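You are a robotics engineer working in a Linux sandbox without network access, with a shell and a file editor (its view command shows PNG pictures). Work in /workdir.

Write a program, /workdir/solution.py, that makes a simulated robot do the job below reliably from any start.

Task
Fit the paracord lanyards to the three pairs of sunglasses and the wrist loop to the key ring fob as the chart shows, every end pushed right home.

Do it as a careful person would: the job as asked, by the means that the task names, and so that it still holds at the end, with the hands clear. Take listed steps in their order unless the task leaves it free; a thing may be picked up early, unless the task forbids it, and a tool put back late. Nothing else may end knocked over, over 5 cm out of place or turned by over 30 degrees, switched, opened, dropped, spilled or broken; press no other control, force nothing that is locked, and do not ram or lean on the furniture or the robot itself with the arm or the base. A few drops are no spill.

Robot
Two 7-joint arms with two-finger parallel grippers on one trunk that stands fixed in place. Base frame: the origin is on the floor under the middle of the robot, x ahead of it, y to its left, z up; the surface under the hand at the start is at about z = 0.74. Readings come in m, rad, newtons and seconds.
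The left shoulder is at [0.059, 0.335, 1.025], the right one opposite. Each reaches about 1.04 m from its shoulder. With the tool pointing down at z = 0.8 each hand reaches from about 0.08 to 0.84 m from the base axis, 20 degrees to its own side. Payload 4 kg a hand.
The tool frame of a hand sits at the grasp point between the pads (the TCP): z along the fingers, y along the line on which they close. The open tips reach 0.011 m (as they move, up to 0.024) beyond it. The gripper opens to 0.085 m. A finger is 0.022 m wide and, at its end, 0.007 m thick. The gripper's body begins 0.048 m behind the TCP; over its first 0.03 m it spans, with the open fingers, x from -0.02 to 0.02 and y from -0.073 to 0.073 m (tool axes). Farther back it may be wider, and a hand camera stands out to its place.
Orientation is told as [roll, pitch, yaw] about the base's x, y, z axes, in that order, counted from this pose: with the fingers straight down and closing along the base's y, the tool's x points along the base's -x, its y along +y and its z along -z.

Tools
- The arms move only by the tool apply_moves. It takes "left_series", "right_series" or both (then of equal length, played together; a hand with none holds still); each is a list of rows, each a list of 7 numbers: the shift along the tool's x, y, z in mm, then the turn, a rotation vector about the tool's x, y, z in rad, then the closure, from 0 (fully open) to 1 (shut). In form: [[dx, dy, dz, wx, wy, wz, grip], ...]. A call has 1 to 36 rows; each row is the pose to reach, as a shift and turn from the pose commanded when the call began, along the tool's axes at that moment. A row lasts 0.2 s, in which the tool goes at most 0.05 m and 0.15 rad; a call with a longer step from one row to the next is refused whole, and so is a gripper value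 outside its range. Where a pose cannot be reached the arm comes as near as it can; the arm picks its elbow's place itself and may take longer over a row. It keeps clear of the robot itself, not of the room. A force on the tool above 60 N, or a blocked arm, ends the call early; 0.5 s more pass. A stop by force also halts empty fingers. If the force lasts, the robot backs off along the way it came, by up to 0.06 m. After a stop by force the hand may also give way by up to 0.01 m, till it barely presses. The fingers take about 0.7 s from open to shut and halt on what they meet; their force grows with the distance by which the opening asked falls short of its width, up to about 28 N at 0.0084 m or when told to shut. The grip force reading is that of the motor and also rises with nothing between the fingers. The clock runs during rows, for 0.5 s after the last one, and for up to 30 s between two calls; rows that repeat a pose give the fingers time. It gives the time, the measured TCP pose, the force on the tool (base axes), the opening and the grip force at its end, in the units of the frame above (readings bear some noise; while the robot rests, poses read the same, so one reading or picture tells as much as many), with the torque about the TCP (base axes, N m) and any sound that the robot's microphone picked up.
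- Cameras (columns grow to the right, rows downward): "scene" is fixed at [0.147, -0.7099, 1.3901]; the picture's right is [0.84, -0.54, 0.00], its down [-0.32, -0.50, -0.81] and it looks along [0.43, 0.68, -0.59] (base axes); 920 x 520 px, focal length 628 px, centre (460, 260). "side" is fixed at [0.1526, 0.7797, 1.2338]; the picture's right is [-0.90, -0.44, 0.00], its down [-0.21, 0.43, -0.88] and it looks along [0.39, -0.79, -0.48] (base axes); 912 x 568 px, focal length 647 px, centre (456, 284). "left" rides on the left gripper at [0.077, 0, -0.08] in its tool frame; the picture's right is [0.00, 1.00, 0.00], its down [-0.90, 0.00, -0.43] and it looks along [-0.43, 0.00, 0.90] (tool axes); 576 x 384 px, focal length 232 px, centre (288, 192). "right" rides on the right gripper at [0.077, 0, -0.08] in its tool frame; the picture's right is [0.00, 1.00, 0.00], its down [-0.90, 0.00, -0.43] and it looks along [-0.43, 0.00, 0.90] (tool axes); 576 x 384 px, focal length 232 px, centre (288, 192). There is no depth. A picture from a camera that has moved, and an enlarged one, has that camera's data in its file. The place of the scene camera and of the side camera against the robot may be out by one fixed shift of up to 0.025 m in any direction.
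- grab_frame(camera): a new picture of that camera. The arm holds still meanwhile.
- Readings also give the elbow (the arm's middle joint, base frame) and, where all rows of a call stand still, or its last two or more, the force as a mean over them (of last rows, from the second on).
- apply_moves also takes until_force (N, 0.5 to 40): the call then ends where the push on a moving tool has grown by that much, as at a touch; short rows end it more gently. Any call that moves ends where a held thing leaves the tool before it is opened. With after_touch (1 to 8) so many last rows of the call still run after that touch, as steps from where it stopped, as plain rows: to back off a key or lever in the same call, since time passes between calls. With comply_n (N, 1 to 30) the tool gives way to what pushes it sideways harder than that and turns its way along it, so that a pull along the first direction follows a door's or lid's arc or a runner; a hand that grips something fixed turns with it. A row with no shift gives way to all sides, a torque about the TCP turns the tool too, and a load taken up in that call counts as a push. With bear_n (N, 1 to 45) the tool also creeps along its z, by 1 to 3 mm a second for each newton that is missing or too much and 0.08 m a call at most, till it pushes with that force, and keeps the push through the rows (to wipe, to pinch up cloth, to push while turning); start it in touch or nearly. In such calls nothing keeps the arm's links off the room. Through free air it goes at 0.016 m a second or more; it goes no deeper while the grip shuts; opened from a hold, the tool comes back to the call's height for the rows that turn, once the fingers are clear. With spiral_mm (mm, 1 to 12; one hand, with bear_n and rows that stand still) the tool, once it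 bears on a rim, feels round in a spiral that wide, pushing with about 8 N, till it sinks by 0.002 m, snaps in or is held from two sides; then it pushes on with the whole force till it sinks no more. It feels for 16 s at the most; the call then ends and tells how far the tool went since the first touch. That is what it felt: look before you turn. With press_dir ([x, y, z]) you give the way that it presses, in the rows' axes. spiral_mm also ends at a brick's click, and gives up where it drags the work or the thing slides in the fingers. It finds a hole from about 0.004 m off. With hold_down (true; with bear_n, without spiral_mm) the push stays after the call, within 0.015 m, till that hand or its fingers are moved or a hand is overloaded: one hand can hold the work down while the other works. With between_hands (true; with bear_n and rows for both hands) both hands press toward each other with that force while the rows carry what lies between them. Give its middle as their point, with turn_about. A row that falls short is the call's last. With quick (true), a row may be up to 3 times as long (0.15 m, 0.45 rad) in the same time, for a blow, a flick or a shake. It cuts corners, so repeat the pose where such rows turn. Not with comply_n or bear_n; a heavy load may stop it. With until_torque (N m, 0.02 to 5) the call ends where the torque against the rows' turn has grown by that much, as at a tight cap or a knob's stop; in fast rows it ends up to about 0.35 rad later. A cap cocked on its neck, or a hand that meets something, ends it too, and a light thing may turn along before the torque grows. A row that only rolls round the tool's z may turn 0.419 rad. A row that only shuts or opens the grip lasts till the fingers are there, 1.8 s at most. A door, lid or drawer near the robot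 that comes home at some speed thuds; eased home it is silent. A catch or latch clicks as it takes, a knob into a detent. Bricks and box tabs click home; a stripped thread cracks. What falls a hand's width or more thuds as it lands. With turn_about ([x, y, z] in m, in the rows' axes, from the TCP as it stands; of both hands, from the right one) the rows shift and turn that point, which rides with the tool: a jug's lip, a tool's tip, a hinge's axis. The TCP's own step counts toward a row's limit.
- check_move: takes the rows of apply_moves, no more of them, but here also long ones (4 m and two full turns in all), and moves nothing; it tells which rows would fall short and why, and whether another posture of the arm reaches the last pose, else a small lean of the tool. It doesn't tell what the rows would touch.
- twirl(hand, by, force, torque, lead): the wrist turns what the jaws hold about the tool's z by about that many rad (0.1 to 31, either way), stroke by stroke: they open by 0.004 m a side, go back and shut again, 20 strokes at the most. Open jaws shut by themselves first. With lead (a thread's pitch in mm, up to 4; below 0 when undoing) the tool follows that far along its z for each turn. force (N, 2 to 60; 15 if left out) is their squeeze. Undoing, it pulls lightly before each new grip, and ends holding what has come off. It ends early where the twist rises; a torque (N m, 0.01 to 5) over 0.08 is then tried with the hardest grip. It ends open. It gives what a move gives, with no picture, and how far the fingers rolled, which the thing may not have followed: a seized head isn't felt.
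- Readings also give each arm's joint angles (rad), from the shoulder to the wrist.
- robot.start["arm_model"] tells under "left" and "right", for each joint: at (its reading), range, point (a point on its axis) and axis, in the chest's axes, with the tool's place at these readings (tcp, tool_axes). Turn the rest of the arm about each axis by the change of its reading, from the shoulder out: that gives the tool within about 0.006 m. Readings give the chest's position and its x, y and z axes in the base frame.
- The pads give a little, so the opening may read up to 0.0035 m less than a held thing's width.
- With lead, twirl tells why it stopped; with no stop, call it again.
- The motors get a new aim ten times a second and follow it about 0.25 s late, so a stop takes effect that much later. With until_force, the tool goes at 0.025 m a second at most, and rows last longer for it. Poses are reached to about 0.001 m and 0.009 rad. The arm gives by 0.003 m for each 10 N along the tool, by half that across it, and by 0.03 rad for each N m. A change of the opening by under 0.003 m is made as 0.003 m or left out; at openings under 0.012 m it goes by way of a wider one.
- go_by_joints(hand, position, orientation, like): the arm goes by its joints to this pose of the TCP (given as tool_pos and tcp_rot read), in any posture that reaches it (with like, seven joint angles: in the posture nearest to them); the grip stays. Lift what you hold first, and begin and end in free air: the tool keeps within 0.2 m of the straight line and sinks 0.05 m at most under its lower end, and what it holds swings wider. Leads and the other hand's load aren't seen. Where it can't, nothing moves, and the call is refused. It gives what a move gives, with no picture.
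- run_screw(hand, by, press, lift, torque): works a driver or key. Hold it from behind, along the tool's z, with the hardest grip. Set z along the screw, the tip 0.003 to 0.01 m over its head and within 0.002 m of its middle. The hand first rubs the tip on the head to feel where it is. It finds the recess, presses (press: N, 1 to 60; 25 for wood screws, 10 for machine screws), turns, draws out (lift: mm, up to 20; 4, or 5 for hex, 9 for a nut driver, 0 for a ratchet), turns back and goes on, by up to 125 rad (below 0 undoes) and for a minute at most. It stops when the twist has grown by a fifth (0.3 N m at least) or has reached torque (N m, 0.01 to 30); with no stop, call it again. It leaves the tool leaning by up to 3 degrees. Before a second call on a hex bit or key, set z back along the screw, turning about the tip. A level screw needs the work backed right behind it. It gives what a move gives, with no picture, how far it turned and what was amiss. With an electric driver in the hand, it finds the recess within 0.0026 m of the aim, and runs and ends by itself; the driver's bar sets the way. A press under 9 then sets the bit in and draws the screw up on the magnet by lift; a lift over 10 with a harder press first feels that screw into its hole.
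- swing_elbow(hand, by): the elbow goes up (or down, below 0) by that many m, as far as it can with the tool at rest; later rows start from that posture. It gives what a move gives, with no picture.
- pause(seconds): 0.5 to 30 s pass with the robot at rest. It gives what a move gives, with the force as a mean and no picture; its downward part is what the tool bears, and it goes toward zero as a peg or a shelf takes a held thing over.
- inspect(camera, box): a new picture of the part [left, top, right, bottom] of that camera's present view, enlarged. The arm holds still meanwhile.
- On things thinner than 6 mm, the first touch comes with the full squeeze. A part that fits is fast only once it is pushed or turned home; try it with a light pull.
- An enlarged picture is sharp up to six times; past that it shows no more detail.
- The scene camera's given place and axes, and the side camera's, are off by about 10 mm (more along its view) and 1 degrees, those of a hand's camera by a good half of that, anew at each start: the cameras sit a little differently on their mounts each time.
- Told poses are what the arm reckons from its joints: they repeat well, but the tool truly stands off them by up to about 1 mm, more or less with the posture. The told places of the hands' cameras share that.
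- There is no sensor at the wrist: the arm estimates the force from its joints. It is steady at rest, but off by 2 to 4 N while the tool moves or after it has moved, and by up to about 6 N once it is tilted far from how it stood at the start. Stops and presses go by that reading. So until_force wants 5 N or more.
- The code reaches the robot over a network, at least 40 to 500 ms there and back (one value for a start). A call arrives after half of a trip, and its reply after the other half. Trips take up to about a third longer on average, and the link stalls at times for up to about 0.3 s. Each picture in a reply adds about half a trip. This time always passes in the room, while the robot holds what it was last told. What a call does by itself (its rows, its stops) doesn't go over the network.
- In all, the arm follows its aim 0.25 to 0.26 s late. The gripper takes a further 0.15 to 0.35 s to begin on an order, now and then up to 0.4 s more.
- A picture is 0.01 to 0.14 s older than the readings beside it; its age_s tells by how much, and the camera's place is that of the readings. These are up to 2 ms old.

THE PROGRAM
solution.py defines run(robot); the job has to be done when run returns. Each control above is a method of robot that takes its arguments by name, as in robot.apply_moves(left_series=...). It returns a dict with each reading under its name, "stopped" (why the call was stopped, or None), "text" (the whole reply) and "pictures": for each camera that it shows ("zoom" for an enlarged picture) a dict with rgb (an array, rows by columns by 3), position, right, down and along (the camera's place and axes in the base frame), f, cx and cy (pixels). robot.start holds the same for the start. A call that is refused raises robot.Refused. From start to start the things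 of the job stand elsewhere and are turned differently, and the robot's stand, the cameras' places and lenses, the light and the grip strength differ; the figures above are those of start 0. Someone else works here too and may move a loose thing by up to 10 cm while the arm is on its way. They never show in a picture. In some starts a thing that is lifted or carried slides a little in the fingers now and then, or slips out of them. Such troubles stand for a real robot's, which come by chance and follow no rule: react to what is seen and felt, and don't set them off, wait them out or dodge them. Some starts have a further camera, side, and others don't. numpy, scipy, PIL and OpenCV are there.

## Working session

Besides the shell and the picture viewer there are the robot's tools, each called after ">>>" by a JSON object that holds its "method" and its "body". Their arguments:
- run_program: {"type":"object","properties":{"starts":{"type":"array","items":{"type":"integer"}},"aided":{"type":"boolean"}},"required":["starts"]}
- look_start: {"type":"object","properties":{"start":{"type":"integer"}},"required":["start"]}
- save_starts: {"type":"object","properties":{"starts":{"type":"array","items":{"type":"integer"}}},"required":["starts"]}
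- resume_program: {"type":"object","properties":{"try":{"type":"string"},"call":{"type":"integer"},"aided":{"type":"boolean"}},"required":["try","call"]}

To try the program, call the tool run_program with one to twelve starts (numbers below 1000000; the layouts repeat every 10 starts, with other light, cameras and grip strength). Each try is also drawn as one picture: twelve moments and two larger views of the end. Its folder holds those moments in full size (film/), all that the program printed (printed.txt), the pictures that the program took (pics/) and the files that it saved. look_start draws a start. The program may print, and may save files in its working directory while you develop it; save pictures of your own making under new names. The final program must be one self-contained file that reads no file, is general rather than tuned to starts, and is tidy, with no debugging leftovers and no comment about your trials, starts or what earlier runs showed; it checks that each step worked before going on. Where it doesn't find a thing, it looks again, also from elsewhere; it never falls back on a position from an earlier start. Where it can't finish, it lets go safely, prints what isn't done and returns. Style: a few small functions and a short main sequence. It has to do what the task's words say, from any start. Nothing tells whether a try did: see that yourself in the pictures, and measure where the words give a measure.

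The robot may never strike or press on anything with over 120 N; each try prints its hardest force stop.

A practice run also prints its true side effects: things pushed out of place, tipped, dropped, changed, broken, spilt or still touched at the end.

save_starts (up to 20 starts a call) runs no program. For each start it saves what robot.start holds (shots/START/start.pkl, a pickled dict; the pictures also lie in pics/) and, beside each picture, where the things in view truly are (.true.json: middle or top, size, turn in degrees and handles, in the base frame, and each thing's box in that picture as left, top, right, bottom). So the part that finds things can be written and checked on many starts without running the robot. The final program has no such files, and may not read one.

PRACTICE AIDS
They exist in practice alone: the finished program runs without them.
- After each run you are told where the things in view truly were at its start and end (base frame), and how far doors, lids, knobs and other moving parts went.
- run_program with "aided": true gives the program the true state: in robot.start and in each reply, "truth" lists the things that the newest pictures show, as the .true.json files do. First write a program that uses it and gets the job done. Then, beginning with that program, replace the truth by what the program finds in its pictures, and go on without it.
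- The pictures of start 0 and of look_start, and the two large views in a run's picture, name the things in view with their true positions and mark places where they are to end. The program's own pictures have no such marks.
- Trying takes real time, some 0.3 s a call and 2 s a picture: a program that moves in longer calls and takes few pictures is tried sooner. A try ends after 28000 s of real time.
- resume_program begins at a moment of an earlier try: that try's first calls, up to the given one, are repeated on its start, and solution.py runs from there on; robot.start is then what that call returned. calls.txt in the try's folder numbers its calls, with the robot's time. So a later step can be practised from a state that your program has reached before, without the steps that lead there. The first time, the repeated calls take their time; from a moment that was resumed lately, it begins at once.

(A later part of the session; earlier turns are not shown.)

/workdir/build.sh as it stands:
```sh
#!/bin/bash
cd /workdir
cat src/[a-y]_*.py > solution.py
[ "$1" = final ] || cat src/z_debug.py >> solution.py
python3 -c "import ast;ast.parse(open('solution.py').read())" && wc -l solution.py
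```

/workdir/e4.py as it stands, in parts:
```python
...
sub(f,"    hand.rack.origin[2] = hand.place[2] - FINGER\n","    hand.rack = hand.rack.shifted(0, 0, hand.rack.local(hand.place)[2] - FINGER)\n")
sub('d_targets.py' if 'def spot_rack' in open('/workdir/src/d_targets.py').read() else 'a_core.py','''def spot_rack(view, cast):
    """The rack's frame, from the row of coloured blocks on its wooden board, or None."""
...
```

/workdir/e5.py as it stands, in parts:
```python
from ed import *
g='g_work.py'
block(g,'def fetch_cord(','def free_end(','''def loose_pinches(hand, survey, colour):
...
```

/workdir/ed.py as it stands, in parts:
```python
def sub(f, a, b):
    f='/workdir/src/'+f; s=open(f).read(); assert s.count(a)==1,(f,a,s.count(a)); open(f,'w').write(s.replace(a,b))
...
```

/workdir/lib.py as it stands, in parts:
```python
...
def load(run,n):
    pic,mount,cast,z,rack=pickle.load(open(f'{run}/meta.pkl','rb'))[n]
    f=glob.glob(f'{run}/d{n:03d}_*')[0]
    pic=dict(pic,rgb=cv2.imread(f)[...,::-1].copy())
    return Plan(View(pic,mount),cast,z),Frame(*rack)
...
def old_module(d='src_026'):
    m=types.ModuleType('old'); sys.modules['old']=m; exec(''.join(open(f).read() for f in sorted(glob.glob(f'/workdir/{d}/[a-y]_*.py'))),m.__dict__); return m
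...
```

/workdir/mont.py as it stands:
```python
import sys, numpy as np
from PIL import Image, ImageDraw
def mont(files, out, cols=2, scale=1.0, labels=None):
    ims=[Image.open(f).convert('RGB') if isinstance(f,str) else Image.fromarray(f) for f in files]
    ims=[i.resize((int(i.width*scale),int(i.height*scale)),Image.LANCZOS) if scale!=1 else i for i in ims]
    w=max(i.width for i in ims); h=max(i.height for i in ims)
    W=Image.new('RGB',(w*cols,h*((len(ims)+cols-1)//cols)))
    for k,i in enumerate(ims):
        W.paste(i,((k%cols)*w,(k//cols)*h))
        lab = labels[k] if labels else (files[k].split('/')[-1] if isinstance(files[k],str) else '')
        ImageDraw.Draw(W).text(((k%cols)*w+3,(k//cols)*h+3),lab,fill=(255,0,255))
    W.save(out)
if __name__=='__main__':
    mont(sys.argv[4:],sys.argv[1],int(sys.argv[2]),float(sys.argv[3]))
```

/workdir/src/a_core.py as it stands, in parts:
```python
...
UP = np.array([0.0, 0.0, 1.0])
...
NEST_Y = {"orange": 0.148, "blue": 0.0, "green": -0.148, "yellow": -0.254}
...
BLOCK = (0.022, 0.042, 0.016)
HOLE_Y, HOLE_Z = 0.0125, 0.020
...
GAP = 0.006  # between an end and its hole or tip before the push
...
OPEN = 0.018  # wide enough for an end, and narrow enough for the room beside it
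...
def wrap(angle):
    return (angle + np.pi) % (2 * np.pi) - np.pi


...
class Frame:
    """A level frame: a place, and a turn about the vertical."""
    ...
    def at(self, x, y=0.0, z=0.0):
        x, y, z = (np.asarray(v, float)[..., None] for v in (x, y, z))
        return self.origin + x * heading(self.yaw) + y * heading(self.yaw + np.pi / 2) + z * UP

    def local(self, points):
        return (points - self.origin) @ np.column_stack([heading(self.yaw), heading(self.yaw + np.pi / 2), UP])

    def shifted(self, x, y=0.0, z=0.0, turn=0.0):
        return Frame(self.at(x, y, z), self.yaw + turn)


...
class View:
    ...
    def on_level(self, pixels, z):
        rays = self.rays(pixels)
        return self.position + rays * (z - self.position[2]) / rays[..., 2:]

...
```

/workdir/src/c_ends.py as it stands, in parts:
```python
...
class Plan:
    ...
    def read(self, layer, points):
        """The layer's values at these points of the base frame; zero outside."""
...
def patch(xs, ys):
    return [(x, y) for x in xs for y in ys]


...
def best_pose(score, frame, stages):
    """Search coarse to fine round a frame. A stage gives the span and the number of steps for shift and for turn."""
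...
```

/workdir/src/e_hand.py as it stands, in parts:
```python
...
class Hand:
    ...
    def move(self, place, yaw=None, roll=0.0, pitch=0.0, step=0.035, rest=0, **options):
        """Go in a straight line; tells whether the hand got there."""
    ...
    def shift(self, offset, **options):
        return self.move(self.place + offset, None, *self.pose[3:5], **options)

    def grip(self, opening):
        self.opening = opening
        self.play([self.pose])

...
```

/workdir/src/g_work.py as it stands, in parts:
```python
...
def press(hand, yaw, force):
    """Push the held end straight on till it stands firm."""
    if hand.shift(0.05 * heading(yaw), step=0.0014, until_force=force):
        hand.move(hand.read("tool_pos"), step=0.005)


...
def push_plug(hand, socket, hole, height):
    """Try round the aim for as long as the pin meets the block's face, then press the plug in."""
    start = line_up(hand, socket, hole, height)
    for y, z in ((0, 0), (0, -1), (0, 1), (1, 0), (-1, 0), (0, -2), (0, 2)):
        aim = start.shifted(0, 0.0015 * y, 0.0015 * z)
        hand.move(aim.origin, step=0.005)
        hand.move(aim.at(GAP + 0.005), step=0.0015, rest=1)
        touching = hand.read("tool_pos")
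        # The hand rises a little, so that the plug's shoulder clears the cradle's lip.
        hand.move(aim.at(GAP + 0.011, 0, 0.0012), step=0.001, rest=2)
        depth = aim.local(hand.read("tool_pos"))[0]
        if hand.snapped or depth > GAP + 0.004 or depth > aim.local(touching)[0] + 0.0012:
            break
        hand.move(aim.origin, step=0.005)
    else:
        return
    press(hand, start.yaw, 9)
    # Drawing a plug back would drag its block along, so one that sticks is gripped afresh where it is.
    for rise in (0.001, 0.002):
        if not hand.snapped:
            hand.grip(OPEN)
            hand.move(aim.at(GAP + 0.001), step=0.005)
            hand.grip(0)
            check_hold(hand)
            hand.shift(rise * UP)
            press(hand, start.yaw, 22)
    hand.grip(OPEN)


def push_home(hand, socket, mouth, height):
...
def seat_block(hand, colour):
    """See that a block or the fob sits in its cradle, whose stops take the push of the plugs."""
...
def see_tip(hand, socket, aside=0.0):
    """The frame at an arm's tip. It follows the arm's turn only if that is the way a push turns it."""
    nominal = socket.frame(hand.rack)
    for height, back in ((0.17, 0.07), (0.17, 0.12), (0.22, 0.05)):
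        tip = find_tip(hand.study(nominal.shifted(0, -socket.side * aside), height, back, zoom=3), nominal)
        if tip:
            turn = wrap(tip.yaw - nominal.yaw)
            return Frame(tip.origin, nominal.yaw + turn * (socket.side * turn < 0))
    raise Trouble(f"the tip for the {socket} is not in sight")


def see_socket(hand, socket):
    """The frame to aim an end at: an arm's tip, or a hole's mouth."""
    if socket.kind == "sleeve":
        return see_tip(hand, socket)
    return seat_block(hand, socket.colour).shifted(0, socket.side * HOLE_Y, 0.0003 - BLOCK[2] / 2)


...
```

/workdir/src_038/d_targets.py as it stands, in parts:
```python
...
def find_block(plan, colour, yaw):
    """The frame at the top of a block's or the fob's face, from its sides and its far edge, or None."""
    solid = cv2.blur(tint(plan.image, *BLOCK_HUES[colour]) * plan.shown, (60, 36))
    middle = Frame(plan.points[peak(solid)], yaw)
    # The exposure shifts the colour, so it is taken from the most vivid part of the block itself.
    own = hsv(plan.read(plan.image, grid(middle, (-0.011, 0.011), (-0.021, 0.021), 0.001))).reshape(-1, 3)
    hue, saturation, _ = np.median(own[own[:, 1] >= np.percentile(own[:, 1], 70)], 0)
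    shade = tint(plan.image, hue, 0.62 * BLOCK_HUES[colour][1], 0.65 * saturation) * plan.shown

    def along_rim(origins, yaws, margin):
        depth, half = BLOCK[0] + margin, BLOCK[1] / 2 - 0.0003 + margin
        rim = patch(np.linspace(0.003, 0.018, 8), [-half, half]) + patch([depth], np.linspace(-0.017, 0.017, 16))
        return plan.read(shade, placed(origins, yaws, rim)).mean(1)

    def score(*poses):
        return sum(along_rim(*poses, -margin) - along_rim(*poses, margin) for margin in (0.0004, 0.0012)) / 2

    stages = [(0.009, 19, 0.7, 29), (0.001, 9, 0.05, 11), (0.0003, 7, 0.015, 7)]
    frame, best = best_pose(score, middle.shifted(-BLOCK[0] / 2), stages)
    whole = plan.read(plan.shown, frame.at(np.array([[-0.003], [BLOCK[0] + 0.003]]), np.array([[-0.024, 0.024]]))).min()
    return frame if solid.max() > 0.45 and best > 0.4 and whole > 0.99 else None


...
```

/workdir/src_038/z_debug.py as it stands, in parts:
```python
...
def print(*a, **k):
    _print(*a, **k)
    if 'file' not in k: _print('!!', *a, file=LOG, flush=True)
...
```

>>> {"method": "resume_program", "body": {"try": "039_start200", "call": 394}}

```text
start 200: the program ran to its end; ended at 752 s after 6 calls; force stops 0; side effects: green cord r b is still touched; picture: runs/046_start200/film.png
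truly, at the start (base frame, m): orange lanyard cord middle [0.497, 0.394, 0.743]; orange cord sleeve middle [0.648, 0.386, 0.746], turned -92.0 degrees; orange cord plug middle [0.348, 0.399, 0.746], turned -93.0 degrees; orange lanyard cord middle [0.618, 0.25, 0.744]; orange cord plug middle [0.478, 0.285, 0.746], turned -125.0 degrees; orange cord sleeve middle [0.763, 0.213, 0.746], turned -104.0 degrees; blue lanyard cord middle [0.449, 0.262, 0.747]; blue cord sleeve middle [0.554, 0.27, 0.746], turned -76.0 degrees; blue cord plug middle [0.43, 0.199, 0.746], turned 36.0 degrees; blue lanyard cord middle [0.521, 0.285, 0.743]; blue cord plug middle [0.424, 0.255, 0.746], turned -55.0 degrees; blue cord sleeve middle [0.625, 0.292, 0.746], turned -86.0 degrees; green lanyard cord middle [0.492, -0.301, 0.743]; green cord sleeve middle [0.642, -0.304, 0.746], turned -92.0 degrees; green cord plug middle [0.343, -0.296, 0.746], turned -92.0 degrees; green lanyard cord middle [0.594, -0.369, 0.743]
truly, at the end (base frame, m): orange lanyard cord middle [0.396, 0.198, 0.751]; orange cord sleeve middle [0.468, 0.219, 0.78], turned 85.0 degrees; orange cord plug middle [0.471, 0.173, 0.76], turned 91.0 degrees; orange lanyard cord middle [0.403, 0.133, 0.751]; orange cord plug middle [0.471, 0.148, 0.76], turned 91.0 degrees; orange cord sleeve middle [0.463, 0.107, 0.78], turned 107.0 degrees; blue lanyard cord middle [0.403, -0.015, 0.751]; blue cord sleeve middle [0.465, -0.043, 0.78], turned -91.0 degrees; blue cord plug middle [0.471, 0.0, 0.76], turned 90.0 degrees; blue lanyard cord middle [0.396, 0.048, 0.752]; blue cord plug middle [0.471, 0.025, 0.76], turned 89.0 degrees; blue cord sleeve middle [0.466, 0.069, 0.78], turned -90.0 degrees; green lanyard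 cord middle [0.414, -0.131, 0.751]; green cord sleeve middle [0.463, -0.081, 0.779], turned 68.0 degrees; green cord plug middle [0.471, -0.122, 0.76], turned 89.0 degrees; green lanyard cord middle [0.395, -0.17, 0.754]
```

```bash
cd /workdir && cut -c1-160 runs/04[456]_*/log.txt; python3 mont.py v/m.png 1 0.8 runs/04[456]_*/m.jpg
```

```text
408.2 [489.4 210.7 800. ] [-0.6  1.6  1.6] 0.012 28.5
   c4 t415 move l [-11.7 205.7  56.8] err [25.9 -6.6  3.4] yaw0.00 w12.0 F [-3.5  3.3  0.7]  heard: snap stopped in row 27 (left hand): FORCE
415.4 [514.  218.1 796.9] [-3.5  3.3  0.7] 0.012 28.7
travel [28.1  7.7 -3.1] True
450.3 [541.8 262.6 800.4] [ 0.  -2.   0.5] 0.012 24.7
   c4 t459 move l [ 41.3 257.8  58.4] err [25.  -6.5  2. ] yaw0.00 w12.0 F [-1.3  2.   2.4]  heard: snap stopped in row 29 (left hand): FORCE
458.6 [567.2 270.  798.5] [-1.3  2.   2.4] 0.012 25.1
travel [29.   7.6 -1.7] True
744.3 [ 443.3 -185.   800.7] [ 0.8  0.1 -1.2] 0.012 25.9
   c4 t752 move r [ -57.7 -204.4   59.3] err [28.   5.9  1.8] yaw-0.01 w12.0 F [-0.5  0.1  0.7]  heard: snap stopped in row 26 (right hand): FORCE
751.9 [ 465.8 -191.7  799.4] [-0.5  0.1  0.7] 0.012 26.9
travel [26.  -6.8 -1.5] True
```

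View /workdir/v/m.png

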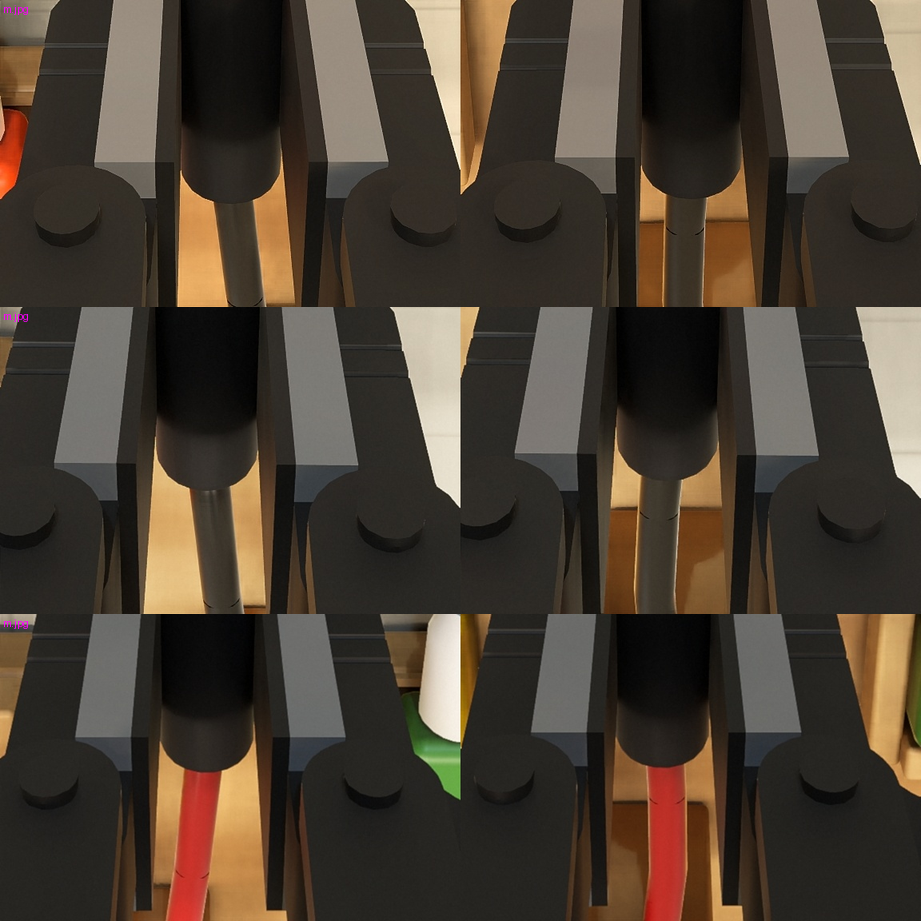

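```bash
cd /workdir && python3 - <<'E'
import json,glob,numpy as np
for s in list(range(100,110))+[115,125,135]:
    T={}
    for f in glob.glob(f'shots/{s}/pics/*.true.json'):
        d=json.load(open(f)); d=d if isinstance(d,list) else d.get('things',d)
        for t in d:
            if 'cord' not in t['name']: T[t['name']]=t
    if s==100: print(list(T))
    g=lambda t:np.array(t.get('middle',t.get('top')))
    out=[]
    for n,t in sorted(T.items()):
        if any(k in n for k in ('fob','slider','glasses','block','rack')): out.append(f"{n[:14]}{(g(t)*1000).round().astype(int)[:2].tolist()}/{[v for k,v in t.items() if 'turn' in k][:1]}")
    print(s,' '.join(out))
E
```

```text
[]
100 
101 
102 
103 
104 
105 
106 
107 
108 
109 
115 
125 
135 
```

```bash
cd /workdir && python3 - <<'E'
import json,glob
d=json.load(open('shots/105/pics/000_scene.true.json')); print([t['name'] for t in d] if isinstance(d,list) else d.keys())
E
for f in runs/03[5-9]_*/log.txt; do echo $f $(awk '/^mount/{n++} n==4 && /see_block/{print $4,$5,$6,$7,$8; exit}' $f); done | sed 's/runs.//; s/.log.txt//' | paste - - 
```

```text
dict_keys(['time_s', 'things'])
035_start104 F[ 44.4 -261.5 28. ]8	035_start105 F[ 35.3 -262. 28. ]7
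035_start108 F[ 0. -254.6 28. ]-0	035_start117 F[ 30.4 -255.8 28. ]-5
035_start129	035_start132 F[ 0.1 -254. 28. ]0
036_start104	037_start117
038_start101 F[ 0.6 -254.3 28. ]-0	038_start103 F[ 54.3 -265. 28. ]12
038_start104 F[ 43.6 -261.8 28. ]8	038_start129 F[ 29.4 -263.7 28. ]1
039_start200 F[ 1.2 -253.8 28. ]0	039_start201 F[ 0.7 -254.3 28. ]0
039_start202 F[ 1.1 -254.3 28. ]0	039_start203 F[ 54.2 -265.2 28. ]12
039_start204 F[ 43.7 -262.4 28. ]8	039_start205 F[ 34.6 -262.3 28. ]7
039_start206 F[ 31. -253.9 28. ]-2	039_start207 F[ 30.6 -256. 28. ]-6
039_start208 F[ -0.1 -254.1 28. ]-0	039_start209 F[ 29.1 -264. 28. ]0
```

```bash
cd /workdir && python3 - <<'E'
from ed import *
sub('g_work.py','''    # Drawing a plug back would drag its block along, so one that sticks is gripped afresh where it is.
''','''    # A plug that sticks is gripped afresh where it is. If that fails too, it is eased out, level, to spare the block.
''')
sub('g_work.py','''            hand.shift(rise * UP)
            press(hand, start.yaw, 22)
    hand.grip(OPEN)
''','''            hand.shift(rise * UP)
            press(hand, start.yaw, 22)
    if not hand.snapped:
        hand.move(aim.at(-GAP), step=0.001)
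''')
sub('g_work.py','''    """The frame at an arm's tip. It follows the arm's turn only if that is the way a push turns it."""
''','''    """The frame to aim a sleeve at. A push swings the tip outward, so the aim leads one that is swung inward."""
''')
sub('g_work.py','''            turn = wrap(tip.yaw - nominal.yaw)
            return Frame(tip.origin, nominal.yaw + turn * (socket.side * turn < 0))
''','''            inward = socket.side * wrap(tip.yaw - nominal.yaw)
            lead = socket.side * min(0.012 * inward, 0.001)
            return Frame(tip.origin, nominal.yaw).shifted(0, lead) if inward > 0 else tip
''')
sub('g_work.py','''    """The frame to aim an end at: an arm's tip, or a hole's mouth."""
    if socket.kind == "sleeve":
        return see_tip(hand, socket)
    return seat_block(hand, socket.colour).shifted(0, socket.side * HOLE_Y, 0.0003 - BLOCK[2] / 2)
''','''    """The frame to aim an end at: an arm's tip, or a hole's mouth. A push sets a block square in its cradle."""
    if socket.kind == "sleeve":
        return see_tip(hand, socket)
    block = seat_block(hand, socket.colour)
    return Frame(block.at(0, socket.side * HOLE_Y, 0.0003 - BLOCK[2] / 2), hand.rack.yaw)
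''')
sub('d_targets.py','''        depth, half = BLOCK[0] + margin, BLOCK[1] / 2 - 0.0003 + margin
        rim = patch(np.linspace(0.003, 0.018, 8), [-half, half]) + patch([depth], np.linspace(-0.017, 0.017, 16))
''','''        depth, half = BLOCK[0] / 2 + margin, BLOCK[1] / 2 - 0.0003 + margin
        rim = patch(np.linspace(-0.008, 0.007, 8), [-half, half]) + patch([depth], np.linspace(-0.017, 0.017, 16))
''')
sub('d_targets.py','''    stages = [(0.009, 19, 0.7, 29), (0.001, 9, 0.05, 11), (0.0003, 7, 0.015, 7)]
    frame, best = best_pose(score, middle.shifted(-BLOCK[0] / 2), stages)
    whole = plan.read(plan.shown, frame.at(np.array([[-0.003], [BLOCK[0] + 0.003]]), np.array([[-0.024, 0.024]]))).min()
    return frame if solid.max() > 0.45 and best > 0.4 and whole > 0.99 else None
''','''    middle, best = best_pose(score, middle, [(0.009, 19, 1.55, 63), (0.001, 9, 0.05, 11), (0.0003, 7, 0.015, 7)])
    whole = plan.read(plan.shown, middle.at([[-0.014], [0.014]], [[-0.024, 0.024]])).min()
    return middle.shifted(-BLOCK[0] / 2) if solid.max() > 0.45 and best > 0.4 and whole > 0.99 else None
''')
E
cat > t_blk3.py <<'E'
from lib import *
old=old_module('src_038'); n=0; t=0; D=[]
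for run in sorted(glob.glob('runs/039_*')+glob.glob('runs/038_*')):
    M=pickle.load(open(run+'/meta.pkl','rb'))
    fs=sorted(glob.glob(run+'/d*_see_block.jpg'))
    if '205' in run: fs=[f for f in fs if int(f.split('/d')[1].split('_')[0])<640]
    for f in fs:
        k=int(f.split('/d')[1].split('_')[0]); plan,rack=load(run,k)
        c=rack.local(plan.view.on_level(np.array(plan.view.rgb.shape[1::-1])/2,plan.corner[2]))
        col=min(NEST_Y,key=lambda q:abs(NEST_Y[q]-c[1]))
        a=old.find_block(plan,col,rack.yaw); t0=time.process_time(); b=find_block(plan,col,rack.yaw); t+=time.process_time()-t0; n+=1
        d=None if not(a and b) else np.r_[(b.origin-a.origin)[:2]*1000,np.degrees(b.yaw-a.yaw)]
        if d is None and (a or b) or d is not None and np.abs(d).max()>0.7:
            s=lambda q:q and (rack.local(q.origin)[:2]*1000,round(np.degrees(q.yaw-rack.yaw)))
            print(f[5:],col,s(a),s(b))
print(n,t/n)
E
python3 t_blk3.py
```

```text
038_start103/d168_see_block.jpg orange (array([ -0.1, 147.2]), 1) (array([ -0.1, 148. ]), 1)
039_start200/d263_see_block.jpg green (array([  -1.4, -154.7]), 0) (array([  -1.3, -155.6]), 0)
039_start201/d172_see_block.jpg orange (array([  0. , 147.9]), 0) (array([  0. , 148.6]), 0)
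039_start201/d352_see_block.jpg green (array([  -0.5, -148.1]), 0) (array([  -0.5, -149. ]), 0)
039_start202/d143_see_block.jpg orange (array([  0.1, 147.8]), 1) (array([  0.1, 148.7]), 0)
039_start202/d203_see_block.jpg orange (array([  0.1, 147.5]), 1) (array([  0.1, 148.3]), 1)
039_start204/d397_see_block.jpg green (array([   0.6, -148.6]), 1) (array([   0.5, -149.3]), 0)
039_start205/d195_see_block.jpg orange (array([  0.3, 147.4]), 1) (array([  0.2, 148.2]), 0)
039_start205/d393_see_block.jpg green (array([  -0.3, -149. ]), -1) (array([  -0.2, -148.3]), -1)
039_start205/d550_see_block.jpg yellow None (array([  63.5, -365.5]), 78)
039_start205/d552_see_block.jpg yellow (array([  66.6, -371.7]), -11) (array([  67.4, -373.2]), 78)
039_start205/d563_see_block.jpg yellow (array([  62.5, -363.8]), -14) (array([  63.8, -365.7]), 78)
039_start205/d565_see_block.jpg yellow (array([  67.1, -371.4]), -12) (array([  68.1, -373. ]), 78)
039_start205/d576_see_block.jpg yellow None (array([  65.9, -366. ]), 78)
039_start205/d579_see_block.jpg yellow (array([  68.8, -371.2]), -13) (array([  70.1, -373.2]), 79)
039_start205/d591_see_block.jpg yellow None (array([  69.1, -366.4]), 78)
039_start205/d594_see_block.jpg yellow None (array([  73.6, -374.1]), 79)
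039_start205/d601_see_block.jpg yellow (array([  72.7, -372.5]), -11) (array([  73.7, -374.1]), 79)
039_start205/d613_see_block.jpg yellow (array([  68.3, -364.3]), -14) (array([  69.6, -366.4]), 79)
039_start205/d616_see_block.jpg yellow (array([  72.9, -371.8]), -13) (array([  74.2, -374. ]), 79)
039_start205/d623_see_block.jpg yellow None (array([  73.9, -373.9]), 79)
039_start205/d635_see_block.jpg yellow None (array([  71.3, -366.6]), 79)
039_start205/d638_see_block.jpg yellow (array([  74.7, -373. ]), -11) (array([  75.6, -374.4]), 79)
039_start206/d195_see_block.jpg orange (array([  0.3, 147.5]), 1) (array([  0.3, 148.4]), 0)
234 0.10429454453418788
```

```bash
cd /workdir && cat > t_blk4.py <<'E'
from lib import *
old=old_module('src_038'); R={}
for run in sorted(glob.glob('runs/039_*')):
    for f in sorted(glob.glob(run+'/d*_see_block.jpg')):
        k=int(f.split('/d')[1].split('_')[0])
        if k>480: continue
        plan,rack=load(run,k)
        c=rack.local(plan.view.on_level(np.array(plan.view.rgb.shape[1::-1])/2,plan.corner[2]))
        col=min(NEST_Y,key=lambda q:abs(NEST_Y[q]-c[1]))
        ab=[old.find_block(plan,col,rack.yaw),find_block(plan,col,rack.yaw)]
        if not all(ab): continue
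        v=[np.r_[(rack.local(q.origin)[:2]-[0,NEST_Y[col]])*1000,np.degrees(q.yaw-rack.yaw)] for q in ab]
        if np.abs(v[0]).max()<2: R.setdefault(col,[]).append(np.r_[v[0],v[1]])
np.set_printoptions(precision=2)
for c,v in R.items(): print(c,len(v),np.mean(v,0),np.std(v,0))
E
python3 t_blk4.py
```

```text
blue 22 [0.27 0.13 0.44 0.26 0.14 0.47] [0.47 0.35 0.31 0.48 0.37 0.34]
orange 21 [ 0.17 -0.14  0.46  0.17  0.08  0.44] [0.22 0.35 0.27 0.22 0.38 0.24]
yellow 23 [ 0.29 -0.11 -0.    0.29 -0.11 -0.  ] [0.77 0.43 0.29 0.78 0.43 0.29]
green 21 [ 0.13 -0.42 -0.05  0.13 -0.44 -0.07] [0.29 0.34 0.31 0.28 0.39 0.32]
```

```bash
cd /workdir && ./build.sh
```

```text
1212 solution.py
```

>>> {"method": "run_program", "body": {"starts": [210,211,212,213,214,215,216,217,218,219]}}

```text
start 210: the program ran to its end; ended at 830 s after 463 calls; force stops 0; side effects: none; picture: runs/047_start210/film.png
truly, at the start (base frame, m): orange lanyard cord middle [0.497, 0.394, 0.743]; orange cord sleeve middle [0.648, 0.386, 0.746], turned -92.0 degrees; orange cord plug middle [0.348, 0.399, 0.746], turned -93.0 degrees; orange lanyard cord middle [0.618, 0.25, 0.744]; orange cord plug middle [0.478, 0.285, 0.746], turned -125.0 degrees; orange cord sleeve middle [0.763, 0.213, 0.746], turned -104.0 degrees; blue lanyard cord middle [0.449, 0.262, 0.747]; blue cord sleeve middle [0.554, 0.27, 0.746], turned -76.0 degrees; blue cord plug middle [0.43, 0.199, 0.746], turned 36.0 degrees; blue lanyard cord middle [0.521, 0.285, 0.743]; blue cord plug middle [0.424, 0.255, 0.746], turned -55.0 degrees; blue cord sleeve middle [0.625, 0.292, 0.746], turned -86.0 degrees; green lanyard cord middle [0.492, -0.301, 0.743]; green cord sleeve middle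 [0.642, -0.304, 0.746], turned -92.0 degrees; green cord plug middle [0.343, -0.296, 0.746], turned -92.0 degrees; green lanyard cord middle [0.594, -0.369, 0.743]
truly, at the end (base frame, m): orange lanyard cord middle [0.396, 0.199, 0.751]; orange cord sleeve middle [0.468, 0.22, 0.779], turned -89.0 degrees; orange cord plug middle [0.471, 0.174, 0.76], turned 90.0 degrees; orange lanyard cord middle [0.402, 0.135, 0.751]; orange cord plug middle [0.471, 0.149, 0.76], turned 90.0 degrees; orange cord sleeve middle [0.462, 0.108, 0.78], turned 28.0 degrees; blue lanyard cord middle [0.403, -0.013, 0.751]; blue cord sleeve middle [0.463, -0.042, 0.78], turned -91.0 degrees; blue cord plug middle [0.471, 0.0, 0.76], turned 92.0 degrees; blue lanyard cord middle [0.396, 0.048, 0.751]; blue cord plug middle [0.471, 0.025, 0.76], turned 13.0 degrees; blue cord sleeve middle [0.467, 0.07, 0.78], turned -91.0 degrees; green lanyard cord middle [0.418, -0.136, 0.751]; green cord sleeve middle [0.462, -0.081, 0.78], turned 85.0 degrees; green cord plug middle [0.471, -0.122, 0.76], turned 90.0 degrees; green lanyard cord middle [0.396, -0.167, 0.753]
All ends are home.

start 211: the program ran to its end; ended at 906 s after 525 calls; force stops 0; side effects: none; picture: runs/047_start211/film.png
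truly, at the start (base frame, m): orange lanyard cord middle [0.554, 0.288, 0.743]; orange cord sleeve middle [0.705, 0.282, 0.746], turned -91.0 degrees; orange cord plug middle [0.405, 0.29, 0.746], turned -91.0 degrees; orange lanyard cord middle [0.659, 0.164, 0.744]; orange cord plug middle [0.52, 0.182, 0.746], turned -103.0 degrees; orange cord sleeve middle [0.795, 0.132, 0.746], turned -96.0 degrees; blue lanyard cord middle [0.554, 0.239, 0.743]; blue cord sleeve middle [0.704, 0.25, 0.746], turned -86.0 degrees; blue cord plug middle [0.405, 0.231, 0.746], turned -86.0 degrees; blue lanyard cord middle [0.641, 0.154, 0.743]; blue cord plug middle [0.493, 0.147, 0.746], turned -88.0 degrees; blue cord sleeve middle [0.791, 0.16, 0.746], turned -87.0 degrees; green lanyard cord middle [0.701, -0.418, 0.746]; green cord sleeve middle [0.799, -0.378, 0.746], turned -91.0 degrees; green cord plug middle [0.707, -0.406, 0.747], turned 25.0 degrees; green lanyard cord middle [0.551, -0.406, 0.743]
truly, at the end (base frame, m): orange lanyard cord middle [0.446, 0.1, 0.751]; orange cord sleeve middle [0.518, 0.119, 0.78], turned 70.0 degrees; orange cord plug middle [0.521, 0.073, 0.76], turned 91.0 degrees; orange lanyard cord middle [0.453, 0.035, 0.751]; orange cord plug middle [0.521, 0.048, 0.76], turned 92.0 degrees; orange cord sleeve middle [0.513, 0.007, 0.78], turned 88.0 degrees; blue lanyard cord middle [0.453, -0.102, 0.752]; blue cord sleeve middle [0.518, -0.147, 0.779], turned -87.0 degrees; blue cord plug middle [0.521, -0.1, 0.76], turned -103.0 degrees; blue lanyard cord middle [0.449, -0.05, 0.753]; blue cord plug middle [0.521, -0.075, 0.76], turned -84.0 degrees; blue cord sleeve middle [0.512, -0.035, 0.779], turned -86.0 degrees; green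 lanyard cord middle [0.452, -0.264, 0.753]; green cord sleeve middle [0.516, -0.293, 0.779], turned -86.0 degrees; green cord plug middle [0.521, -0.247, 0.76], turned 89.0 degrees; green lanyard cord middle [0.46, -0.224, 0.751]
All ends are home.

start 212: the program ran to its end; ended at 709 s after 441 calls; force stops 0; side effects: none; picture: runs/047_start212/film.png
truly, at the start (base frame, m): orange lanyard cord middle [0.557, 0.391, 0.743]; orange cord sleeve middle [0.707, 0.383, 0.746], turned -92.0 degrees; orange cord plug middle [0.407, 0.395, 0.746], turned -92.0 degrees; orange lanyard cord middle [0.634, 0.244, 0.743]; orange cord plug middle [0.484, 0.246, 0.746], turned -91.0 degrees; orange cord sleeve middle [0.784, 0.24, 0.746], turned -91.0 degrees; blue lanyard cord middle [0.555, 0.335, 0.743]; blue cord sleeve middle [0.704, 0.313, 0.746], turned -99.0 degrees; blue cord plug middle [0.408, 0.359, 0.746], turned -99.0 degrees; blue lanyard cord middle [0.623, 0.275, 0.743]; blue cord plug middle [0.474, 0.274, 0.746], turned -90.0 degrees; blue cord sleeve middle [0.774, 0.274, 0.746], turned -90.0 degrees; green lanyard cord middle [0.599, -0.288, 0.743]; green cord sleeve middle [0.749, -0.294, 0.746], turned -93.0 degrees; green cord plug middle [0.45, -0.279, 0.746], turned -93.0 degrees; green lanyard cord middle [0.541, -0.315, 0.743]
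truly, at the end (base frame, m): orange lanyard cord middle [0.449, 0.207, 0.751]; orange cord sleeve middle [0.521, 0.224, 0.779], turned 86.0 degrees; orange cord plug middle [0.521, 0.173, 0.76], turned 91.0 degrees; orange lanyard cord middle [0.451, 0.138, 0.75]; orange cord plug middle [0.521, 0.148, 0.76], turned 91.0 degrees; orange cord sleeve middle [0.509, 0.113, 0.78], turned -133.0 degrees; blue lanyard cord middle [0.445, 0.052, 0.752]; blue cord sleeve middle [0.517, 0.07, 0.78], turned -70.0 degrees; blue cord plug middle [0.521, 0.025, 0.76], turned 90.0 degrees; blue lanyard cord middle [0.453, -0.011, 0.751]; blue cord plug middle [0.521, 0.0, 0.76], turned 90.0 degrees; blue cord sleeve middle [0.513, -0.042, 0.78], turned -98.0 degrees; green lanyard cord middle [0.45, -0.098, 0.751]; green cord sleeve middle [0.512, -0.082, 0.78], turned 93.0 degrees; green cord plug middle [0.52, -0.123, 0.76], turned 89.0 degrees; green lanyard cord middle [0.446, -0.176, 0.752]
All ends are home.

start 213: the program ran to its end; ended at 800 s after 447 calls; force stops 0; side effects: none; picture: runs/047_start213/film.png
truly, at the start (base frame, m): orange lanyard cord middle [0.601, 0.336, 0.743]; orange cord sleeve middle [0.749, 0.344, 0.746], turned -95.0 degrees; orange cord plug middle [0.452, 0.329, 0.746], turned -86.0 degrees; orange lanyard cord middle [0.502, 0.382, 0.743]; orange cord plug middle [0.353, 0.385, 0.746], turned -91.0 degrees; orange cord sleeve middle [0.652, 0.379, 0.746], turned -90.0 degrees; blue lanyard cord middle [0.536, 0.358, 0.744]; blue cord sleeve middle [0.658, 0.403, 0.749], turned 4.0 degrees; blue cord plug middle [0.389, 0.349, 0.746], turned -78.0 degrees; blue lanyard cord middle [0.538, 0.292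, 0.743]; blue cord plug middle [0.389, 0.292, 0.746], turned -90.0 degrees; blue cord sleeve middle [0.688, 0.29, 0.746], turned -90.0 degrees; green lanyard cord middle [0.515, -0.248, 0.743]; green cord sleeve middle [0.665, -0.257, 0.746], turned -94.0 degrees; green cord plug middle [0.366, -0.237, 0.746], turned -94.0 degrees; green lanyard cord middle [0.641, -0.291, 0.743]
truly, at the end (base frame, m): orange lanyard cord middle [0.402, 0.184, 0.751]; orange cord sleeve middle [0.462, 0.159, 0.78], turned 84.0 degrees; orange cord plug middle [0.471, 0.198, 0.76], turned 91.0 degrees; orange lanyard cord middle [0.397, 0.25, 0.751]; orange cord plug middle [0.471, 0.223, 0.76], turned 91.0 degrees; orange cord sleeve middle [0.468, 0.27, 0.779], turned 80.0 degrees; blue lanyard cord middle [0.395, 0.101, 0.752]; blue cord sleeve middle [0.467, 0.121, 0.78], turned 81.0 degrees; blue cord plug middle [0.471, 0.075, 0.76], turned 91.0 degrees; blue lanyard cord middle [0.403, 0.038, 0.751]; blue cord plug middle [0.471, 0.05, 0.76], turned 91.0 degrees; blue cord sleeve middle [0.463, 0.009, 0.78], turned 92.0 degrees; green lanyard cord middle [0.402, -0.061, 0.751]; green cord sleeve middle [0.463, -0.03, 0.78], turned -84.0 degrees; green cord plug middle [0.471, -0.072, 0.76], turned 89.0 degrees; green lanyard cord middle [0.395, -0.124, 0.752]
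All ends are home.

start 214: the program ran to its end; ended at 993 s after 524 calls; force stops 0; side effects: none; picture: runs/047_start214/film.png
truly, at the start (base frame, m): orange lanyard cord middle [0.493, 0.44, 0.744]; orange cord sleeve middle [0.606, 0.458, 0.746], turned 156.0 degrees; orange cord plug middle [0.403, 0.444, 0.746], turned 163.0 degrees; orange lanyard cord middle [0.439, 0.434, 0.744]; orange cord plug middle [0.393, 0.414, 0.746], turned 3.0 degrees; orange cord sleeve middle [0.454, 0.327, 0.746], turned -145.0 degrees; blue lanyard cord middle [0.593, 0.395, 0.743]; blue cord sleeve middle [0.722, 0.448, 0.746], turned -74.0 degrees; blue cord plug middle [0.458, 0.352, 0.746], turned -65.0 degrees; blue lanyard cord middle [0.527, 0.294, 0.743]; blue cord plug middle [0.378, 0.292, 0.746], turned -90.0 degrees; blue cord sleeve middle [0.678, 0.294, 0.746], turned -90.0 degrees; green lanyard cord middle [0.45, -0.228, 0.743]; green cord sleeve middle [0.598, -0.256, 0.746], turned -101.0 degrees; green cord plug middle [0.304, -0.199, 0.746], turned -101.0 degrees; green lanyard cord middle [0.523, -0.299, 0.743]
truly, at the end (base frame, m): orange lanyard cord middle [0.35, 0.254, 0.753]; orange cord sleeve middle [0.426, 0.28, 0.781], turned 80.0 degrees; orange cord plug middle [0.421, 0.223, 0.76], turned 97.0 degrees; orange lanyard cord middle [0.341, 0.181, 0.752]; orange cord plug middle [0.421, 0.198, 0.76], turned 93.0 degrees; orange cord sleeve middle [0.405, 0.17, 0.781], turned -99.0 degrees; blue lanyard cord middle [0.347, 0.104, 0.752]; blue cord plug middle [0.421, 0.075, 0.76], turned 91.0 degrees; blue lanyard cord middle [0.349, 0.041, 0.751]; blue cord plug middle [0.421, 0.05, 0.76], turned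 91.0 degrees; blue cord sleeve middle [0.41, 0.012, 0.78], turned 113.0 degrees; green lanyard cord middle [0.345, -0.045, 0.752]; green cord sleeve middle [0.409, -0.036, 0.78], turned 96.0 degrees; green cord plug middle [0.421, -0.072, 0.76], turned 89.0 degrees; green lanyard cord middle [0.348, -0.13, 0.753]; green cord plug middle [0.421, -0.096, 0.76], turned 89.0 degrees
All ends are home.

start 215: the program ran to its end; ended at 773 s after 473 calls; force stops 0; side effects: none; picture: runs/047_start215/film.png
truly, at the start (base frame, m): orange lanyard cord middle [0.685, 0.345, 0.743]; orange cord sleeve middle [0.836, 0.35, 0.746], turned -87.0 degrees; orange cord plug middle [0.537, 0.335, 0.746], turned -87.0 degrees; orange lanyard cord middle [0.768, 0.278, 0.743]; orange cord plug middle [0.621, 0.303, 0.746], turned -100.0 degrees; orange cord sleeve middle [0.916, 0.25, 0.746], turned -100.0 degrees; blue lanyard cord middle [0.699, 0.242, 0.743]; blue cord sleeve middle [0.85, 0.243, 0.746], turned -90.0 degrees; blue cord plug middle [0.55, 0.244, 0.746], turned -90.0 degrees; blue lanyard cord middle [0.672, 0.202, 0.743]; blue cord plug middle [0.524, 0.213, 0.746], turned -94.0 degrees; blue cord sleeve middle [0.822, 0.19, 0.746], turned -94.0 degrees; green lanyard cord middle [0.84, -0.351, 0.744]; green cord sleeve middle [0.883, -0.44, 0.746], turned -107.0 degrees; green cord plug middle [0.932, -0.297, 0.746], turned 84.0 degrees; green lanyard cord middle [0.691, -0.366, 0.743]
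truly, at the end (base frame, m): orange lanyard cord middle [0.545, 0.148, 0.752]; orange cord sleeve middle [0.617, 0.168, 0.779], turned -124.0 degrees; orange cord plug middle [0.621, 0.123, 0.76], turned 91.0 degrees; orange lanyard cord middle [0.554, 0.086, 0.751]; orange cord plug middle [0.621, 0.098, 0.76], turned 91.0 degrees; orange cord sleeve middle [0.613, 0.057, 0.78], turned 64.0 degrees; blue lanyard cord middle [0.544, 0.0, 0.752]; blue cord sleeve middle [0.614, 0.017, 0.78], turned 64.0 degrees; blue cord plug middle [0.621, -0.024, 0.76], turned 90.0 degrees; blue lanyard cord middle [0.556, -0.063, 0.751]; blue cord plug middle [0.621, -0.049, 0.76], turned 90.0 degrees; blue cord sleeve middle [0.616, -0.095, 0.78], turned -81.0 degrees; green lanyard cord middle [0.546, -0.222, 0.756]; green cord sleeve middle [0.618, -0.243, 0.779], turned -88.0 degrees; green cord plug middle [0.621, -0.197, 0.76], turned -68.0 degrees; green lanyard cord middle [0.552, -0.155, 0.751]
All ends are home.

start 216: the program ran to its end; ended at 1338 s after 898 calls; force stops 0; side effects: none; picture: runs/047_start216/film.png
truly, at the start (base frame, m): orange lanyard cord middle [0.736, 0.337, 0.743]; orange cord sleeve middle [0.887, 0.332, 0.746], turned -91.0 degrees; orange cord plug middle [0.587, 0.337, 0.746], turned -91.0 degrees; orange lanyard cord middle [0.665, 0.403, 0.743]; orange cord plug middle [0.516, 0.402, 0.746], turned -90.0 degrees; orange cord sleeve middle [0.816, 0.403, 0.746], turned -90.0 degrees; blue lanyard cord middle [0.612, 0.378, 0.743]; blue cord sleeve middle [0.762, 0.365, 0.746], turned -96.0 degrees; blue cord plug middle [0.464, 0.395, 0.746], turned -96.0 degrees; blue lanyard cord middle [0.67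, 0.311, 0.743]; blue cord plug middle [0.521, 0.315, 0.746], turned -92.0 degrees; blue cord sleeve middle [0.82, 0.304, 0.746], turned -92.0 degrees; green lanyard cord middle [0.657, -0.299, 0.743]; green cord sleeve middle [0.797, -0.352, 0.746], turned -111.0 degrees; green cord plug middle [0.518, -0.245, 0.746], turned -111.0 degrees; green lanyard cord middle [0.676, -0.301, 0.743]
truly, at the end (base frame, m): orange lanyard cord middle [0.504, 0.187, 0.751]; orange cord sleeve middle [0.562, 0.157, 0.78], turned 87.0 degrees; orange cord plug middle [0.571, 0.198, 0.76], turned 92.0 degrees; orange lanyard cord middle [0.523, 0.274, 0.752]; orange cord plug middle [0.571, 0.223, 0.76], turned -63.0 degrees; orange cord sleeve middle [0.568, 0.269, 0.78], turned -91.0 degrees; blue lanyard cord middle [0.612, 0.379, 0.743]; blue cord sleeve middle [0.762, 0.365, 0.746], turned -96.0 degrees; blue cord plug middle [0.464, 0.395, 0.746], turned -96.0 degrees; blue lanyard cord middle [0.501, -0.004, 0.751]; blue cord plug middle [0.48, 0.094, 0.746], turned -133.0 degrees; blue cord sleeve middle [0.571, 0.001, 0.779], turned 95.0 degrees; green lanyard cord middle [0.657, -0.299, 0.743]; green cord sleeve middle [0.797, -0.352, 0.746], turned -111.0 degrees; green cord plug middle [0.518, -0.245, 0.746], turned -111.0 degrees; green lanyard cord middle [0.676, -0.301, 0.743]
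left hand: the right blue plug did not snap home
left hand: the blue block is not in sight
left hand: the blue block is not in sight
left hand: the blue block is not in sight
left hand: the blue block is not in sight
left hand: the blue block is not in sight
left hand: the blue block is not in sight
left hand: the blue block is not in sight
left hand: the blue block is not in sight
left hand: something is in the way at the orange sleeve
left hand: the cord is not between the fingers
right hand: the blue block is not in sight
right hand: the blue block is not in sight
right hand: the blue block is not in sight
right hand: the blue block is not in sight
right hand: the blue block is not in sight
right hand: the blue block is not in sight
right hand: the blue block is not in sight
right hand: the blue block is not in sight
Not fitted: right blue plug, left blue plug, left blue sleeve, left green sleeve, left green plug, right green plug, right green sleeve, left yellow plug, right yellow plug

start 217: the program ran to its end; ended at 872 s after 497 calls; force stops 0; side effects: none; picture: runs/047_start217/film.png
truly, at the start (base frame, m): orange lanyard cord middle [0.682, 0.334, 0.743]; orange cord sleeve middle [0.833, 0.334, 0.746], turned -89.0 degrees; orange cord plug middle [0.533, 0.329, 0.746], turned -89.0 degrees; orange lanyard cord middle [0.717, 0.269, 0.743]; orange cord plug middle [0.568, 0.27, 0.746], turned -91.0 degrees; orange cord sleeve middle [0.867, 0.266, 0.746], turned -91.0 degrees; blue lanyard cord middle [0.668, 0.249, 0.743]; blue cord sleeve middle [0.818, 0.25, 0.746], turned -90.0 degrees; blue cord plug middle [0.519, 0.25, 0.746], turned -90.0 degrees; blue lanyard cord middle [0.682, 0.204, 0.743]; blue cord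 plug middle [0.533, 0.208, 0.746], turned -92.0 degrees; blue cord sleeve middle [0.833, 0.198, 0.746], turned -92.0 degrees; green lanyard cord middle [0.707, -0.33, 0.743]; green cord sleeve middle [0.858, -0.332, 0.746], turned -91.0 degrees; green cord plug middle [0.558, -0.327, 0.746], turned -91.0 degrees; green lanyard cord middle [0.641, -0.428, 0.743]
truly, at the end (base frame, m): orange lanyard cord middle [0.546, 0.144, 0.752]; orange cord sleeve middle [0.617, 0.169, 0.78], turned -75.0 degrees; orange cord plug middle [0.621, 0.123, 0.76], turned 91.0 degrees; orange lanyard cord middle [0.552, 0.077, 0.751]; orange cord plug middle [0.621, 0.098, 0.76], turned 92.0 degrees; orange cord sleeve middle [0.613, 0.057, 0.78], turned -113.0 degrees; blue lanyard cord middle [0.545, 0.001, 0.752]; blue cord sleeve middle [0.617, 0.02, 0.78], turned -59.0 degrees; blue cord plug middle [0.621, -0.024, 0.76], turned 90.0 degrees; blue lanyard cord middle [0.552, -0.061, 0.751]; blue cord plug middle [0.621, -0.049, 0.76], turned 90.0 degrees; blue cord sleeve middle [0.613, -0.092, 0.78], turned -100.0 degrees; green lanyard cord middle [0.564, -0.182, 0.751]; green cord sleeve middle [0.613, -0.131, 0.78], turned -80.0 degrees; green cord plug middle [0.621, -0.171, 0.76], turned 87.0 degrees; green lanyard cord middle [0.555, -0.237, 0.753]
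right hand: the end is not between the fingers
All ends are home.

start 218: the program ran to its end; ended at 848 s after 440 calls; force stops 0; side effects: none; picture: runs/047_start218/film.png
truly, at the start (base frame, m): orange lanyard cord middle [0.692, 0.412, 0.748]; orange cord sleeve middle [0.794, 0.306, 0.749], turned 22.0 degrees; orange cord plug middle [0.566, 0.485, 0.746], turned -100.0 degrees; orange lanyard cord middle [0.773, 0.461, 0.743]; orange cord plug middle [0.627, 0.449, 0.746], turned -85.0 degrees; orange cord sleeve middle [0.918, 0.482, 0.746], turned -84.0 degrees; blue lanyard cord middle [0.645, 0.422, 0.743]; blue cord sleeve middle [0.795, 0.412, 0.746], turned -94.0 degrees; blue cord plug middle [0.497, 0.434, 0.746], turned -94.0 degrees; blue lanyard cord middle [0.73, 0.376, 0.743]; blue cord plug middle [0.581, 0.377, 0.746], turned -91.0 degrees; blue cord sleeve middle [0.881, 0.374, 0.746], turned -91.0 degrees; green lanyard cord middle [0.678, -0.19, 0.743]; green cord sleeve middle [0.829, -0.196, 0.746], turned -92.0 degrees; green cord plug middle [0.53, -0.183, 0.746], turned -92.0 degrees; green lanyard cord middle [0.708, -0.266, 0.744]
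truly, at the end (base frame, m): orange lanyard cord middle [0.551, 0.235, 0.751]; orange cord sleeve middle [0.612, 0.208, 0.78], turned 138.0 degrees; orange cord plug middle [0.621, 0.248, 0.76], turned 91.0 degrees; orange lanyard cord middle [0.547, 0.299, 0.751]; orange cord plug middle [0.621, 0.273, 0.76], turned 91.0 degrees; orange cord sleeve middle [0.618, 0.32, 0.779], turned 80.0 degrees; blue lanyard cord middle [0.545, 0.15, 0.752]; blue cord sleeve middle [0.617, 0.169, 0.78], turned 73.0 degrees; blue cord plug middle [0.621, 0.125, 0.76], turned 91.0 degrees; blue lanyard cord middle [0.554, 0.087, 0.751]; blue cord plug middle [0.621, 0.1, 0.76], turned 91.0 degrees; blue cord sleeve middle [0.614, 0.058, 0.78], turned -125.0 degrees; green lanyard cord middle [0.553, 0.005, 0.751]; green cord sleeve middle [0.617, 0.023, 0.779], turned 87.0 degrees; green cord plug middle [0.621, -0.021, 0.76], turned 86.0 degrees; green lanyard cord middle [0.544, -0.069, 0.752]
All ends are home.

start 219: the program ran to its end; ended at 969 s after 524 calls; force stops 0; side effects: none; picture: runs/047_start219/film.png
truly, at the start (base frame, m): orange lanyard cord middle [0.603, 0.33, 0.743]; orange cord sleeve middle [0.753, 0.319, 0.746], turned -93.0 degrees; orange cord plug middle [0.454, 0.336, 0.746], turned -93.0 degrees; orange lanyard cord middle [0.624, 0.291, 0.743]; orange cord plug middle [0.475, 0.305, 0.746], turned -96.0 degrees; orange cord sleeve middle [0.773, 0.274, 0.746], turned -96.0 degrees; blue lanyard cord middle [0.667, 0.238, 0.744]; blue cord sleeve middle [0.807, 0.213, 0.746], turned -95.0 degrees; blue cord plug middle [0.531, 0.246, 0.746], turned -89.0 degrees; blue lanyard cord middle [0.61, 0.224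, 0.743]; blue cord plug middle [0.462, 0.214, 0.746], turned -87.0 degrees; blue cord sleeve middle [0.759, 0.232, 0.746], turned -85.0 degrees; green lanyard cord middle [0.61, -0.382, 0.747]; green cord sleeve middle [0.697, -0.375, 0.746], turned -82.0 degrees; green cord plug middle [0.505, -0.363, 0.746], turned -94.0 degrees; green lanyard cord middle [0.543, -0.359, 0.743]
truly, at the end (base frame, m): orange lanyard cord middle [0.445, 0.147, 0.752]; orange cord sleeve middle [0.518, 0.169, 0.78], turned -73.0 degrees; orange cord plug middle [0.521, 0.123, 0.76], turned 91.0 degrees; orange lanyard cord middle [0.452, 0.083, 0.751]; orange cord plug middle [0.521, 0.098, 0.76], turned 91.0 degrees; orange cord sleeve middle [0.513, 0.057, 0.779], turned 128.0 degrees; blue lanyard cord middle [0.445, -0.001, 0.752]; blue cord sleeve middle [0.516, 0.019, 0.78], turned 75.0 degrees; blue cord plug middle [0.521, -0.025, 0.76], turned 91.0 degrees; blue lanyard cord middle [0.454, -0.064, 0.751]; blue cord plug middle [0.521, -0.05, 0.76], turned 91.0 degrees; blue cord sleeve middle [0.514, -0.093, 0.78], turned -90.0 degrees; green lanyard cord middle [0.446, -0.231, 0.751]; green cord sleeve middle [0.518, -0.242, 0.78], turned -100.0 degrees; green cord plug middle [0.521, -0.197, 0.76], turned 89.0 degrees; green lanyard cord middle [0.459, -0.166, 0.751]
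right hand: the end is not between the fingers
All ends are home.
```

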